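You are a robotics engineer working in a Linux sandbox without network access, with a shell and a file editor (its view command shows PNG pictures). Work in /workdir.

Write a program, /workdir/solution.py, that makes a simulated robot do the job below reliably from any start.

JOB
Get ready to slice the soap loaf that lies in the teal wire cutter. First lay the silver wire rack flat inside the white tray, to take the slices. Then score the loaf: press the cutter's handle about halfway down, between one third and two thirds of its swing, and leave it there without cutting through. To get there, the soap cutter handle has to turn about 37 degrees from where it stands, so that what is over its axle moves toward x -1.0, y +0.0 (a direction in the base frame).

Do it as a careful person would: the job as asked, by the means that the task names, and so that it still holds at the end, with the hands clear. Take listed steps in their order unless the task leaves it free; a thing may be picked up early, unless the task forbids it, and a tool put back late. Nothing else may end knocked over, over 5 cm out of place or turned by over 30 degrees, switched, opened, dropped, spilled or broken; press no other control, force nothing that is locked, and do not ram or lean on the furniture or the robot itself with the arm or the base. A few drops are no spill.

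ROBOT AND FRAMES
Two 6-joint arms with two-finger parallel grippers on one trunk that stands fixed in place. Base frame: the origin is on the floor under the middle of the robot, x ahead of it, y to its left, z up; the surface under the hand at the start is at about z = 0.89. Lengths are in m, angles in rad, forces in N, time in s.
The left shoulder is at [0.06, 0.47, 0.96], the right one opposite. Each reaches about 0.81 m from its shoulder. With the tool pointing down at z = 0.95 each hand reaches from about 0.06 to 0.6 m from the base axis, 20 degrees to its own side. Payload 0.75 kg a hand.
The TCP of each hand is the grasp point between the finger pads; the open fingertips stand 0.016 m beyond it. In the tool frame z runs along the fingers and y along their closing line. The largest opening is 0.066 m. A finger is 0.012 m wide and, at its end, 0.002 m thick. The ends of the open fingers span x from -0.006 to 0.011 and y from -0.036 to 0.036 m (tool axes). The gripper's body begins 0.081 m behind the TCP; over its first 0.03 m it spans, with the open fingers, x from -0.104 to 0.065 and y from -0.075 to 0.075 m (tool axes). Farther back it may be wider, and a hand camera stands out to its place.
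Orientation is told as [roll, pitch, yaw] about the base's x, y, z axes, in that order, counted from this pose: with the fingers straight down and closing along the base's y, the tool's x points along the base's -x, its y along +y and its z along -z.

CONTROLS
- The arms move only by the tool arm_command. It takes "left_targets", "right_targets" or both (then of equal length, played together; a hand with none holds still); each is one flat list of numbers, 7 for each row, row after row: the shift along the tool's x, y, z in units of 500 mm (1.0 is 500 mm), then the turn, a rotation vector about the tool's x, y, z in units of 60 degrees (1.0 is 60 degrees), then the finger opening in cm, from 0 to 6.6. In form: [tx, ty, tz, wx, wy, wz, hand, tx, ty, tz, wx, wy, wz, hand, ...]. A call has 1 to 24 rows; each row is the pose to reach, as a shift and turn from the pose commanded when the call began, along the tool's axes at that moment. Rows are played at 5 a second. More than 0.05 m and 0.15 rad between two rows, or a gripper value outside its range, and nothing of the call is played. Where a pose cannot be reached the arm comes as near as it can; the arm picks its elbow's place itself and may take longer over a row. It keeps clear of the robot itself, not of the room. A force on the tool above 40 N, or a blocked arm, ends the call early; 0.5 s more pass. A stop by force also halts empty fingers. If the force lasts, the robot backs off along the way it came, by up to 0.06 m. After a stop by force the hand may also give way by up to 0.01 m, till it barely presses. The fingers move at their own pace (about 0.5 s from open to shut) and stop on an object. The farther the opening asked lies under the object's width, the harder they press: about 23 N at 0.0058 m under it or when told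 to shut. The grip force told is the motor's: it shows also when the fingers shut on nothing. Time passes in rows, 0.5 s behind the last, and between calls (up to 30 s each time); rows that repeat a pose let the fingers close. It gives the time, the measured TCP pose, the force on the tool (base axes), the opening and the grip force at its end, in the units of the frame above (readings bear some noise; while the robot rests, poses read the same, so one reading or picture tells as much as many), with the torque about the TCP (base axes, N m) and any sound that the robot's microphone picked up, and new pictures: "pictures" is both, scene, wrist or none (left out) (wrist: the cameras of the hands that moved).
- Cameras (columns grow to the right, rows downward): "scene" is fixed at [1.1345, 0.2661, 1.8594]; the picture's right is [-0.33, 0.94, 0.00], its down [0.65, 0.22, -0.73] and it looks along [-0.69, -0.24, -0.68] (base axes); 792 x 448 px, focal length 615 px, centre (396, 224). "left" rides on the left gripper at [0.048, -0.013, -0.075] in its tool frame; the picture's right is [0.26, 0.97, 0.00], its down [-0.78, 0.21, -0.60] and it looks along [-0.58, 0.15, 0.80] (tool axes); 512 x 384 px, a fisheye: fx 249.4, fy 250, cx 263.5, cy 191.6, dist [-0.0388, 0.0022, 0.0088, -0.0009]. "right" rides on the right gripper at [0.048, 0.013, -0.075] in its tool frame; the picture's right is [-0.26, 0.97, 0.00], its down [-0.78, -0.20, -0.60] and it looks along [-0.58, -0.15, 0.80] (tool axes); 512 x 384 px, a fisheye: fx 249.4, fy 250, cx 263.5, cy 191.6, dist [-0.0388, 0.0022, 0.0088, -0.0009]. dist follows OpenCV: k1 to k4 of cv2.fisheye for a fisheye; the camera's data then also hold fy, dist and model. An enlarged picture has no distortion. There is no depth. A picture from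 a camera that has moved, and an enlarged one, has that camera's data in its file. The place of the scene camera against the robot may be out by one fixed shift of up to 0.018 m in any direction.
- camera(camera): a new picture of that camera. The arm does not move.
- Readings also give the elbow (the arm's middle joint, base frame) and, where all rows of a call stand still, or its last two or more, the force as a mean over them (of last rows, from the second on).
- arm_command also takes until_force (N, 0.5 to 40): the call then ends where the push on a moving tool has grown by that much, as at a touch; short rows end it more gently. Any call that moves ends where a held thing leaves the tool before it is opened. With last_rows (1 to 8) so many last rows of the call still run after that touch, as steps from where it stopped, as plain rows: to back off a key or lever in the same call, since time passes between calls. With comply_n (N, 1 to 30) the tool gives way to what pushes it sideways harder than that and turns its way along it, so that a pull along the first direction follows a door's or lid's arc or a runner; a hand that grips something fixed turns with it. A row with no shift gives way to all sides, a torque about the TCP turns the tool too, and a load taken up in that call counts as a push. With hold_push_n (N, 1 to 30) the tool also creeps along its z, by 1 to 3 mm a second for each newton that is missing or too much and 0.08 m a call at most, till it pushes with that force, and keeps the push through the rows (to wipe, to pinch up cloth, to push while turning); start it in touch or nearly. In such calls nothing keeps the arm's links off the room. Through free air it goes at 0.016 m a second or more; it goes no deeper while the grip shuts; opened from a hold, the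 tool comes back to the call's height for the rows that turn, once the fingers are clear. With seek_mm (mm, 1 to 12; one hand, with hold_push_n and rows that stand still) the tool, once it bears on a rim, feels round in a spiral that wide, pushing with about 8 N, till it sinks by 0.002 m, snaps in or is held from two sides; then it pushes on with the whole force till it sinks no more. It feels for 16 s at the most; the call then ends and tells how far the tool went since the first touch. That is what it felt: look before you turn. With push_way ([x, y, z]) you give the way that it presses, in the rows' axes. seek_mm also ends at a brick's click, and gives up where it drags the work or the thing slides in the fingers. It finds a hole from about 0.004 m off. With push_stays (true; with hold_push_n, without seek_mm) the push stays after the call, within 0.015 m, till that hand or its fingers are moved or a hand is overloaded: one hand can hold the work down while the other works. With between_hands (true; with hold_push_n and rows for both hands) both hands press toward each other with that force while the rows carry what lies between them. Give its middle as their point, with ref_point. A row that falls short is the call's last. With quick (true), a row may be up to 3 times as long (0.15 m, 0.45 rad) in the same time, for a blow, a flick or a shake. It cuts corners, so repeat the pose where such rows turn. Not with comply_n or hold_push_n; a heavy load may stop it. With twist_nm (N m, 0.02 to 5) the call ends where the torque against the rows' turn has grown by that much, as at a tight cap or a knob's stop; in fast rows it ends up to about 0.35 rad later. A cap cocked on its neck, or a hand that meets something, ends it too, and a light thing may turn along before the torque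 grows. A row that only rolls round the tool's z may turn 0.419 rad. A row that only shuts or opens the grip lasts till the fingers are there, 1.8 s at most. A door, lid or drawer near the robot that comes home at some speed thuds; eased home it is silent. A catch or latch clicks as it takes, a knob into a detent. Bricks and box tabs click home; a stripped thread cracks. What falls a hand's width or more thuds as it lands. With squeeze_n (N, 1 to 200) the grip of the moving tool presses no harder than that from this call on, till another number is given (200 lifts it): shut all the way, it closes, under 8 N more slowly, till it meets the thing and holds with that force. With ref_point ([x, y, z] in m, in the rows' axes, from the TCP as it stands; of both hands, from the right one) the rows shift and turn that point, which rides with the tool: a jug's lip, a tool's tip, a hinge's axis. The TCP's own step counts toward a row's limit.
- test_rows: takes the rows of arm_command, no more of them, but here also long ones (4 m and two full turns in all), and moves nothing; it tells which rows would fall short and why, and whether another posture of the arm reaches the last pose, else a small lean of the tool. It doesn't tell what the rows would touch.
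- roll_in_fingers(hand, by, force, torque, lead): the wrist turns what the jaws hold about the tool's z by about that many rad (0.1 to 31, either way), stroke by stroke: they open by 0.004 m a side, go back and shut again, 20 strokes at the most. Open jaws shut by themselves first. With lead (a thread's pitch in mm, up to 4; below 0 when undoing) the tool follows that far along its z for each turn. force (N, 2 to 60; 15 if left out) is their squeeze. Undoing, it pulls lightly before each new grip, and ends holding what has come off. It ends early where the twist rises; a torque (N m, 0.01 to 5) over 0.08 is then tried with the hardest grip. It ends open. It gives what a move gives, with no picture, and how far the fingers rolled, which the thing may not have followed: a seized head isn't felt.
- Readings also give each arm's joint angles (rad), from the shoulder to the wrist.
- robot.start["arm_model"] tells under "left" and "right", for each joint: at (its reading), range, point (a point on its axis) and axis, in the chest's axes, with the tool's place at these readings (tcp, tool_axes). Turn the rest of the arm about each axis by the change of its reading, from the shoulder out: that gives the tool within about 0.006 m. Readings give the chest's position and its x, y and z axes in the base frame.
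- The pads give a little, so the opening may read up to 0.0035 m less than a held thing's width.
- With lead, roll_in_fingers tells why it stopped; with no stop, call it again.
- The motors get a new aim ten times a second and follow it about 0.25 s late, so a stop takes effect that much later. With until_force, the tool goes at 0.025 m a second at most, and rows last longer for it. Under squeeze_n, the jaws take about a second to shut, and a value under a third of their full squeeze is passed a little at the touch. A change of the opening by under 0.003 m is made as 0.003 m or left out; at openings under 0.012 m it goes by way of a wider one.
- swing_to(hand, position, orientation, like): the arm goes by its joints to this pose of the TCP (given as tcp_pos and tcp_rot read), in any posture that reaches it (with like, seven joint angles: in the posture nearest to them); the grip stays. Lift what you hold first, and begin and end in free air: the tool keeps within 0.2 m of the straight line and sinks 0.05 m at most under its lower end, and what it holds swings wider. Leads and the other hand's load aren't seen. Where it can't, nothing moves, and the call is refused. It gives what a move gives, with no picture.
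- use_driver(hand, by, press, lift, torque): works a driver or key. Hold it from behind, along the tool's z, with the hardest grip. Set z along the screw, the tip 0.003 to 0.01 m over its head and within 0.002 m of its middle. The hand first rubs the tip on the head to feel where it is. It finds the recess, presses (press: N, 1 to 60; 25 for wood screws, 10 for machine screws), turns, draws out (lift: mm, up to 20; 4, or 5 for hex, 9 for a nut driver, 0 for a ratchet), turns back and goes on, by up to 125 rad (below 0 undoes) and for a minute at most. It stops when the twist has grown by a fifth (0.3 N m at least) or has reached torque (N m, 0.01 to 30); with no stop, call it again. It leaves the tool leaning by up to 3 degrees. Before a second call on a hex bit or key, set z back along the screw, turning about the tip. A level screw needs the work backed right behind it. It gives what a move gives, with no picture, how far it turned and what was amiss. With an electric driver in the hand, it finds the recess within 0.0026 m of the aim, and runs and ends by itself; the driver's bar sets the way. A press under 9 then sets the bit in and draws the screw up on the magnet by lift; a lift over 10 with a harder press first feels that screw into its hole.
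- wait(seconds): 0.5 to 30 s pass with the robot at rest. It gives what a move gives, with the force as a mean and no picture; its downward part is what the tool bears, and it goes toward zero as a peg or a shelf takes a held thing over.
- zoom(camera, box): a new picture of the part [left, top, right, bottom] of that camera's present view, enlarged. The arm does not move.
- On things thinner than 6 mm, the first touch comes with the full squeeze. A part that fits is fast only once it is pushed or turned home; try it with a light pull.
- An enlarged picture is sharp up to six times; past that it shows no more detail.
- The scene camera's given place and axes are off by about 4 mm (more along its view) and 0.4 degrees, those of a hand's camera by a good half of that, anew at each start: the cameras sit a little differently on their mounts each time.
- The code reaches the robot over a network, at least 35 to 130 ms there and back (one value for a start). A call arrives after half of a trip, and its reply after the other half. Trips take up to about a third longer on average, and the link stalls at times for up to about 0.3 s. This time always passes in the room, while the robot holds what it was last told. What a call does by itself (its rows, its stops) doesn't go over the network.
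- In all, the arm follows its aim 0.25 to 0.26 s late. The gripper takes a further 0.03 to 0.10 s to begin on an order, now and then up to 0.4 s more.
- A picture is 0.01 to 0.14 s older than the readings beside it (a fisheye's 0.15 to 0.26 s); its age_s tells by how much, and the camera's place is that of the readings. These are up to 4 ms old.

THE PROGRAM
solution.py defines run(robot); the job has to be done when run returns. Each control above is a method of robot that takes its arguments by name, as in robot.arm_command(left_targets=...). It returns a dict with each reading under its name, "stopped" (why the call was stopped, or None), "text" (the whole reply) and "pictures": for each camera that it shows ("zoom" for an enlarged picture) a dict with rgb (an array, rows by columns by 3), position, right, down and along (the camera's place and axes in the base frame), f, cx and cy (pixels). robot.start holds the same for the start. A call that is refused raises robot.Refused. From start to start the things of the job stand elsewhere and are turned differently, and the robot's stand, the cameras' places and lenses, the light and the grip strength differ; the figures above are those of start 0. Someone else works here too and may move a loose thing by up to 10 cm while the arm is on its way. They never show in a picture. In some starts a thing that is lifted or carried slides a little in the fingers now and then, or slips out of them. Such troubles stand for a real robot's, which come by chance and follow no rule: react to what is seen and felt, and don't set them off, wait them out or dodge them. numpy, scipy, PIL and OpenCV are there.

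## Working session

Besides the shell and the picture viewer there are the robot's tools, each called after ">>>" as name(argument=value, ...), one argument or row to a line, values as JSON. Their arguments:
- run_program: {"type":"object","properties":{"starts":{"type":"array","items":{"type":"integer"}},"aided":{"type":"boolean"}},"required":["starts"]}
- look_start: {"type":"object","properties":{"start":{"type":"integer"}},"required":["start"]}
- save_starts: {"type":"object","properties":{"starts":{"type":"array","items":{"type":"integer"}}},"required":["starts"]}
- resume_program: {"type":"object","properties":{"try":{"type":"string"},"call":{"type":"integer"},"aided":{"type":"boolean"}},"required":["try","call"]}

Start 0 reads:
time_s: 0.0
left_tcp_pos: [0.3003, 0.4703, 1.1579]
left_tcp_rot: [-0.002, 0.007, 0.0]
left_contact_force: [-0.1, -0.2, -0.7]
left_moment: [0.01, 0.02, 0.0]
left_grip_width: 0.066
left_finger_force: 0.1
left_joint angles: [-0.002, -0.337, 0.0, 1.585, 0.002, 1.901, -0.002]
left_elbow: [0.0171, 0.47, 1.2629]
right_tcp_pos: [0.3005, -0.4706, 1.1583]
right_tcp_rot: [0.0, 0.007, 0.0]
right_contact_force: [0.0, 0.4, 0.2]
right_moment: [-0.02, 0.02, -0.01]
right_grip_width: 0.066
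right_finger_force: 0.0
right_joint angles: [-0.002, -0.337, 0.0, 1.585, 0.0, 1.901, -0.003]
right_elbow: [0.0171, -0.4701, 1.2629]
chest position: [-0.0, -0.0001, 0.96]
chest axes: [[1.0, 0.0, 0.0], [0.0, 1.0, 0.0], [0.0, 0.0, 1.0]]
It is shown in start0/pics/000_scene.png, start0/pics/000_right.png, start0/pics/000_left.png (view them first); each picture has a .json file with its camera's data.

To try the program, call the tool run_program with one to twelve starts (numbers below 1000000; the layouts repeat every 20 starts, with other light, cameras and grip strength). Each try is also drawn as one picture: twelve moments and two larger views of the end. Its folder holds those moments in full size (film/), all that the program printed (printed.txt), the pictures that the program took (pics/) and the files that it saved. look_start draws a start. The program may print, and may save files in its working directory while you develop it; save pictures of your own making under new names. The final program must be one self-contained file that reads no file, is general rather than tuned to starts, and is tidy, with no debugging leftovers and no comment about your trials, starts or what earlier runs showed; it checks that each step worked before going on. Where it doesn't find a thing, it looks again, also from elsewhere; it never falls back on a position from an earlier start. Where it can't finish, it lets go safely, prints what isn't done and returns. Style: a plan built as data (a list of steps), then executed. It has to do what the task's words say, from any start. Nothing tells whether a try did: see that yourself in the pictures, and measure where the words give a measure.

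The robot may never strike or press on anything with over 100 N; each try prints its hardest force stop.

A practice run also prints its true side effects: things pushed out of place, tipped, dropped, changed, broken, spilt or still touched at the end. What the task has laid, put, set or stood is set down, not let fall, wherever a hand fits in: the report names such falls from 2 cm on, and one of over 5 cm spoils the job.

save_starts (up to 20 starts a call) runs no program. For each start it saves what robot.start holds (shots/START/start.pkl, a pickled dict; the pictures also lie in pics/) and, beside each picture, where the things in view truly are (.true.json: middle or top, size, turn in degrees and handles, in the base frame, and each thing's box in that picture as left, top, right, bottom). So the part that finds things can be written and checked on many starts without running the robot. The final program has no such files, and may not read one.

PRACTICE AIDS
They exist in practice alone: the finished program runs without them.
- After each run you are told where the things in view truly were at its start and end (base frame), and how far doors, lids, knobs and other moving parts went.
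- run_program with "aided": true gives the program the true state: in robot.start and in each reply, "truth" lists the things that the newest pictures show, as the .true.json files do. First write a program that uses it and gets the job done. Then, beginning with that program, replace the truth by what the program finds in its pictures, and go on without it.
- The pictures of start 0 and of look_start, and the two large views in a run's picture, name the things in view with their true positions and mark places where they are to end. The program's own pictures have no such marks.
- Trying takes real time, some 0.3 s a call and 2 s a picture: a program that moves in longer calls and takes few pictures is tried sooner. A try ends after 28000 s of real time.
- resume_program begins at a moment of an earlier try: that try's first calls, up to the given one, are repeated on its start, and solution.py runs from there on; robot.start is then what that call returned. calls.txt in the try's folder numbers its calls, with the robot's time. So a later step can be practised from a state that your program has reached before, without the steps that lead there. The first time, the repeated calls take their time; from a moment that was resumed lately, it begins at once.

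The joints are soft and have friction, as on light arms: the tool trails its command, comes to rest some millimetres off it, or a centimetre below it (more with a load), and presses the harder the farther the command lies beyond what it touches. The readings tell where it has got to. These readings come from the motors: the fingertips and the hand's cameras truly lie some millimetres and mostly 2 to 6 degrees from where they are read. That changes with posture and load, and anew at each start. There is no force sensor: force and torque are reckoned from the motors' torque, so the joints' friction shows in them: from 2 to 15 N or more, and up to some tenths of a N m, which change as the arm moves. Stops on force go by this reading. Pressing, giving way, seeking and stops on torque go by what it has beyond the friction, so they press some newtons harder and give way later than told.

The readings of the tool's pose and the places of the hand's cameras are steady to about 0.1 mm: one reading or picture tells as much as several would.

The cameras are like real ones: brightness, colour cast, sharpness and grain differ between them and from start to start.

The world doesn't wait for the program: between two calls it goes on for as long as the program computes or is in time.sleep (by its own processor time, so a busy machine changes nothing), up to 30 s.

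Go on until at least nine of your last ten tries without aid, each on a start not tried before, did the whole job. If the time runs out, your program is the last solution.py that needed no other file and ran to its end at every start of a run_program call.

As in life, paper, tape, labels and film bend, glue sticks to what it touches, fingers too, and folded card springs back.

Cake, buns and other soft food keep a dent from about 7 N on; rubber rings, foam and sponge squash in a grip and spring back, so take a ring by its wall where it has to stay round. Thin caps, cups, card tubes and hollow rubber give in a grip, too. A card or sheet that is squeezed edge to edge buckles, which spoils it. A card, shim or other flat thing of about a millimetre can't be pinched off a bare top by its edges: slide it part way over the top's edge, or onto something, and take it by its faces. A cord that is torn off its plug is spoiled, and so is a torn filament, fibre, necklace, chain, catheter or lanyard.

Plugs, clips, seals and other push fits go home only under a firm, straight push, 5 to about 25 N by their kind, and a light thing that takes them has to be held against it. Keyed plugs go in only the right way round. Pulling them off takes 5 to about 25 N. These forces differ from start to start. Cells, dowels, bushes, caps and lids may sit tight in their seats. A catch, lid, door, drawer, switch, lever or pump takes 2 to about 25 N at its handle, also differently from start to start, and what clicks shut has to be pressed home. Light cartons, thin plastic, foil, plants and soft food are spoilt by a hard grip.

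```bash
cd /workdir; ls -laR . | head -50; cat start0/pics/*.json
```

```text
.:
total 16
drwxr-xr-x  4 agent agent 4096 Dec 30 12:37 .
drwxr-xr-x 22 root  root  4096 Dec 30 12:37 ..
drwxr-xr-x  2 agent agent 4096 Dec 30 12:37 pics
drwxr-xr-x  3 agent agent 4096 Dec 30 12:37 start0

./pics:
total 8
drwxr-xr-x 2 agent agent 4096 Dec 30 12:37 .
drwxr-xr-x 4 agent agent 4096 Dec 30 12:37 ..

./start0:
total 12
drwxr-xr-x 3 agent agent 4096 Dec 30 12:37 .
drwxr-xr-x 4 agent agent 4096 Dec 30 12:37 ..
drwxr-xr-x 2 agent agent 4096 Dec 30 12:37 pics

./start0/pics:
total 1108
drwxr-xr-x 2 agent agent   4096 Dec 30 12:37 .
drwxr-xr-x 3 agent agent   4096 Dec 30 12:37 ..
-rw-r--r-- 1 agent agent    275 Jan  1  1970 000_left.json
-rw-r--r-- 1 agent agent 251743 Jan  1  1970 000_left.png
-rw-r--r-- 1 agent agent    275 Jan  1  1970 000_right.json
-rw-r--r-- 1 agent agent 283413 Jan  1  1970 000_right.png
-rw-r--r-- 1 agent agent    198 Jan  1  1970 000_scene.json
-rw-r--r-- 1 agent agent 573094 Jan  1  1970 000_scene.png
{"position": [0.2528, 0.4584, 1.2333], "right": [-0.2579, 0.9662, 0.0007], "down": [0.7799, 0.2078, 0.5903], "along": [0.5702, 0.1528, -0.8071], "f": 249.4, "cx": 263.5, "cy": 191.6, "fy": 250.0, "dist": [-0.0388, 0.0022, 0.0088, -0.0009], "model": "fisheye", "age_s": 0.221}{"position": [0.253, -0.4577, 1.2337], "right": [0.2548, 0.967, -0.0029], "down": [0.7802, -0.2038, 0.5914], "along": [0.5713, -0.153, -0.8064], "f": 249.4, "cx": 263.5, "cy": 191.6, "fy": 250.0, "dist": [-0.0388, 0.0022, 0.0088, -0.0009], "model": "fisheye", "age_s": 0.194}{"position": [1.1345, 0.2661, 1.8594], "right": [-0.3286, 0.9445, 0.0], "down": [0.6456, 0.2247, -0.7299], "along": [-0.6893, -0.2399, -0.6836], "f": 615.4, "cx": 396.0, "cy": 224.0, "age_s": 0.031}
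```

View /workdir/start0/pics/000_scene.png

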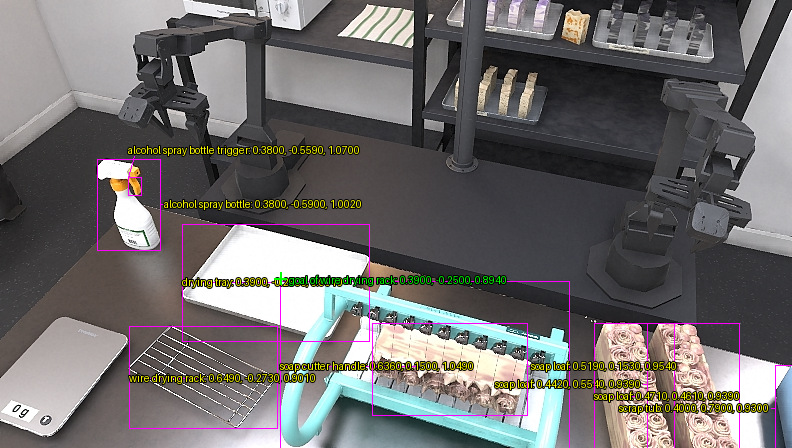

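View /workdir/start0/pics/000_right.png

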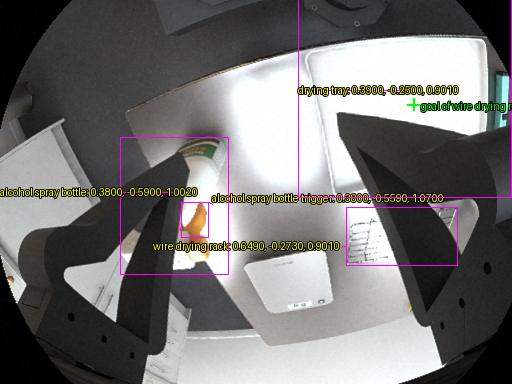

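View /workdir/start0/pics/000_left.png

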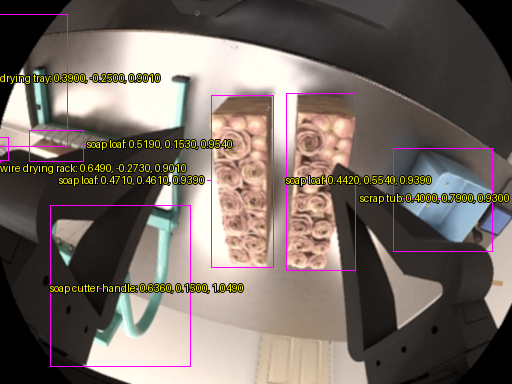

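>>> save_starts(
  starts=[0,1,2,3,4,5,6,7,8,9,10,11,12,13,14,15,16,17,18,19],
)

```text
shots/0: start.pkl, pics/000_scene.true.json, pics/000_right.true.json, pics/000_left.true.json
shots/1: start.pkl, pics/000_scene.true.json, pics/000_right.true.json, pics/000_left.true.json
shots/2: start.pkl, pics/000_scene.true.json, pics/000_right.true.json, pics/000_left.true.json
shots/3: start.pkl, pics/000_scene.true.json, pics/000_right.true.json, pics/000_left.true.json
shots/4: start.pkl, pics/000_scene.true.json, pics/000_right.true.json, pics/000_left.true.json
shots/5: start.pkl, pics/000_scene.true.json, pics/000_right.true.json, pics/000_left.true.json
shots/6: start.pkl, pics/000_scene.true.json, pics/000_right.true.json, pics/000_left.true.json
shots/7: start.pkl, pics/000_scene.true.json, pics/000_right.true.json, pics/000_left.true.json
shots/8: start.pkl, pics/000_scene.true.json, pics/000_right.true.json, pics/000_left.true.json
shots/9: start.pkl, pics/000_scene.true.json, pics/000_right.true.json, pics/000_left.true.json
shots/10: start.pkl, pics/000_scene.true.json, pics/000_right.true.json, pics/000_left.true.json
shots/11: start.pkl, pics/000_scene.true.json, pics/000_right.true.json, pics/000_left.true.json
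shots/12: start.pkl, pics/000_scene.true.json, pics/000_right.true.json, pics/000_left.true.json
shots/13: start.pkl, pics/000_scene.true.json, pics/000_right.true.json, pics/000_left.true.json
shots/14: start.pkl, pics/000_scene.true.json, pics/000_right.true.json, pics/000_left.true.json
shots/15: start.pkl, pics/000_scene.true.json, pics/000_right.true.json, pics/000_left.true.json
shots/16: start.pkl, pics/000_scene.true.json, pics/000_right.true.json, pics/000_left.true.json
shots/17: start.pkl, pics/000_scene.true.json, pics/000_right.true.json, pics/000_left.true.json
shots/18: start.pkl, pics/000_scene.true.json, pics/000_right.true.json, pics/000_left.true.json
shots/19: start.pkl, pics/000_scene.true.json, pics/000_right.true.json, pics/000_left.true.json
```

```bash
cd /workdir; ls -R shots | head -30; cat shots/0/pics/*scene*.true.json; nproc; free -g; python3 -c "import cv2, scipy, numpy, sys; print(cv2.__version__, scipy.__version__, numpy.__version__, sys.version)"; pip list 2>/dev/null
```

```text
shots:
0
1
10
11
12
13
14
15
16
17
18
19
2
3
4
5
6
7
8
9

shots/0:
pics
start.pkl

shots/0/pics:
000_left.json
000_left.png
000_left.true.json
{"time_s": 0.0, "things": [{"name": "wire drying rack", "centre": [0.649, -0.273, 0.901], "size": [0.253, 0.114, 0.022], "yaw": -99.0, "tilt": 0, "foot_top_z": [0.89, 0.912], "box": [129, 326, 277, 428]}, {"name": "white drying tray", "top": [0.39, -0.25, 0.894], "size": [0.318, 0.218], "yaw": 90.0}, {"name": "soap cutter handle", "centre": [0.636, 0.15, 1.049], "handles": [[0.599, 0.15, 1.185]], "moves": "turns", "axis": [0.0, 1.0, 0.0], "pivot": [0.6, 0.15, 0.931], "now": 74.0, "shut_open": [0.0, 74.0], "box": [280, 281, 569, 448]}, {"name": "alcohol spray bottle trigger", "centre": [0.38, -0.559, 1.07], "handles": [[0.38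, -0.553, 1.065]], "moves": "turns", "axis": [-1.0, 0.0, 0.0], "pivot": [0.38, -0.564, 1.093], "now": -0.0, "shut_open": [0.0, 20.0], "box": [128, 177, 141, 195]}, {"name": "alcohol spray bottle", "centre": [0.38, -0.59, 1.002], "size": [0.099, 0.052, 0.225], "yaw": -90.0, "tilt": 0, "foot_top_z": [0.89, 1.115], "box": [97, 159, 160, 250]}, {"name": "soap loaf", "centre": [0.442, 0.554, 0.939], "size": [0.256, 0.063, 0.098], "yaw": -166.0, "tilt": 0, "foot_top_z": [0.89, 0.987], "box": [647, 323, 739, 448]}, {"name": "soap loaf", "centre": [0.471, 0.461, 0.939], "size": [0.256, 0.063, 0.098], "yaw": -166.0, "tilt": 0, "foot_top_z": [0.89, 0.987], "box": [594, 323, 674, 448]}, {"name": "drying tray", "centre": [0.39, -0.25, 0.901], "size": [0.33, 0.23, 0.022], "yaw": 90.0, "tilt": 0, "foot_top_z": [0.89, 0.912], "box": [182, 224, 369, 341]}, {"name": "scrap tub", "centre": [0.4, 0.79, 0.93], "size": [0.15, 0.15, 0.08], "yaw": 93.0, "tilt": 0, "foot_top_z": [0.89, 0.97], "box": [775, 365, 792, 448]}, {"name": "soap loaf", "centre": [0.519, 0.153, 0.954], "size": [0.256, 0.063, 0.098], "yaw": 90.0, "tilt": 90, "foot_top_z": [0.923, 0.986], "box": [372, 323, 527, 415]}]}2
               total        used        free      shared  buff/cache   available
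Mem:               3           0           3           0           0           3
Swap:              0           0           0
4.12.0 1.16.1 2.3.5 3.13.15 (main, Aug  5 2026, 12:25:43) [GCC 15.3.0]
```

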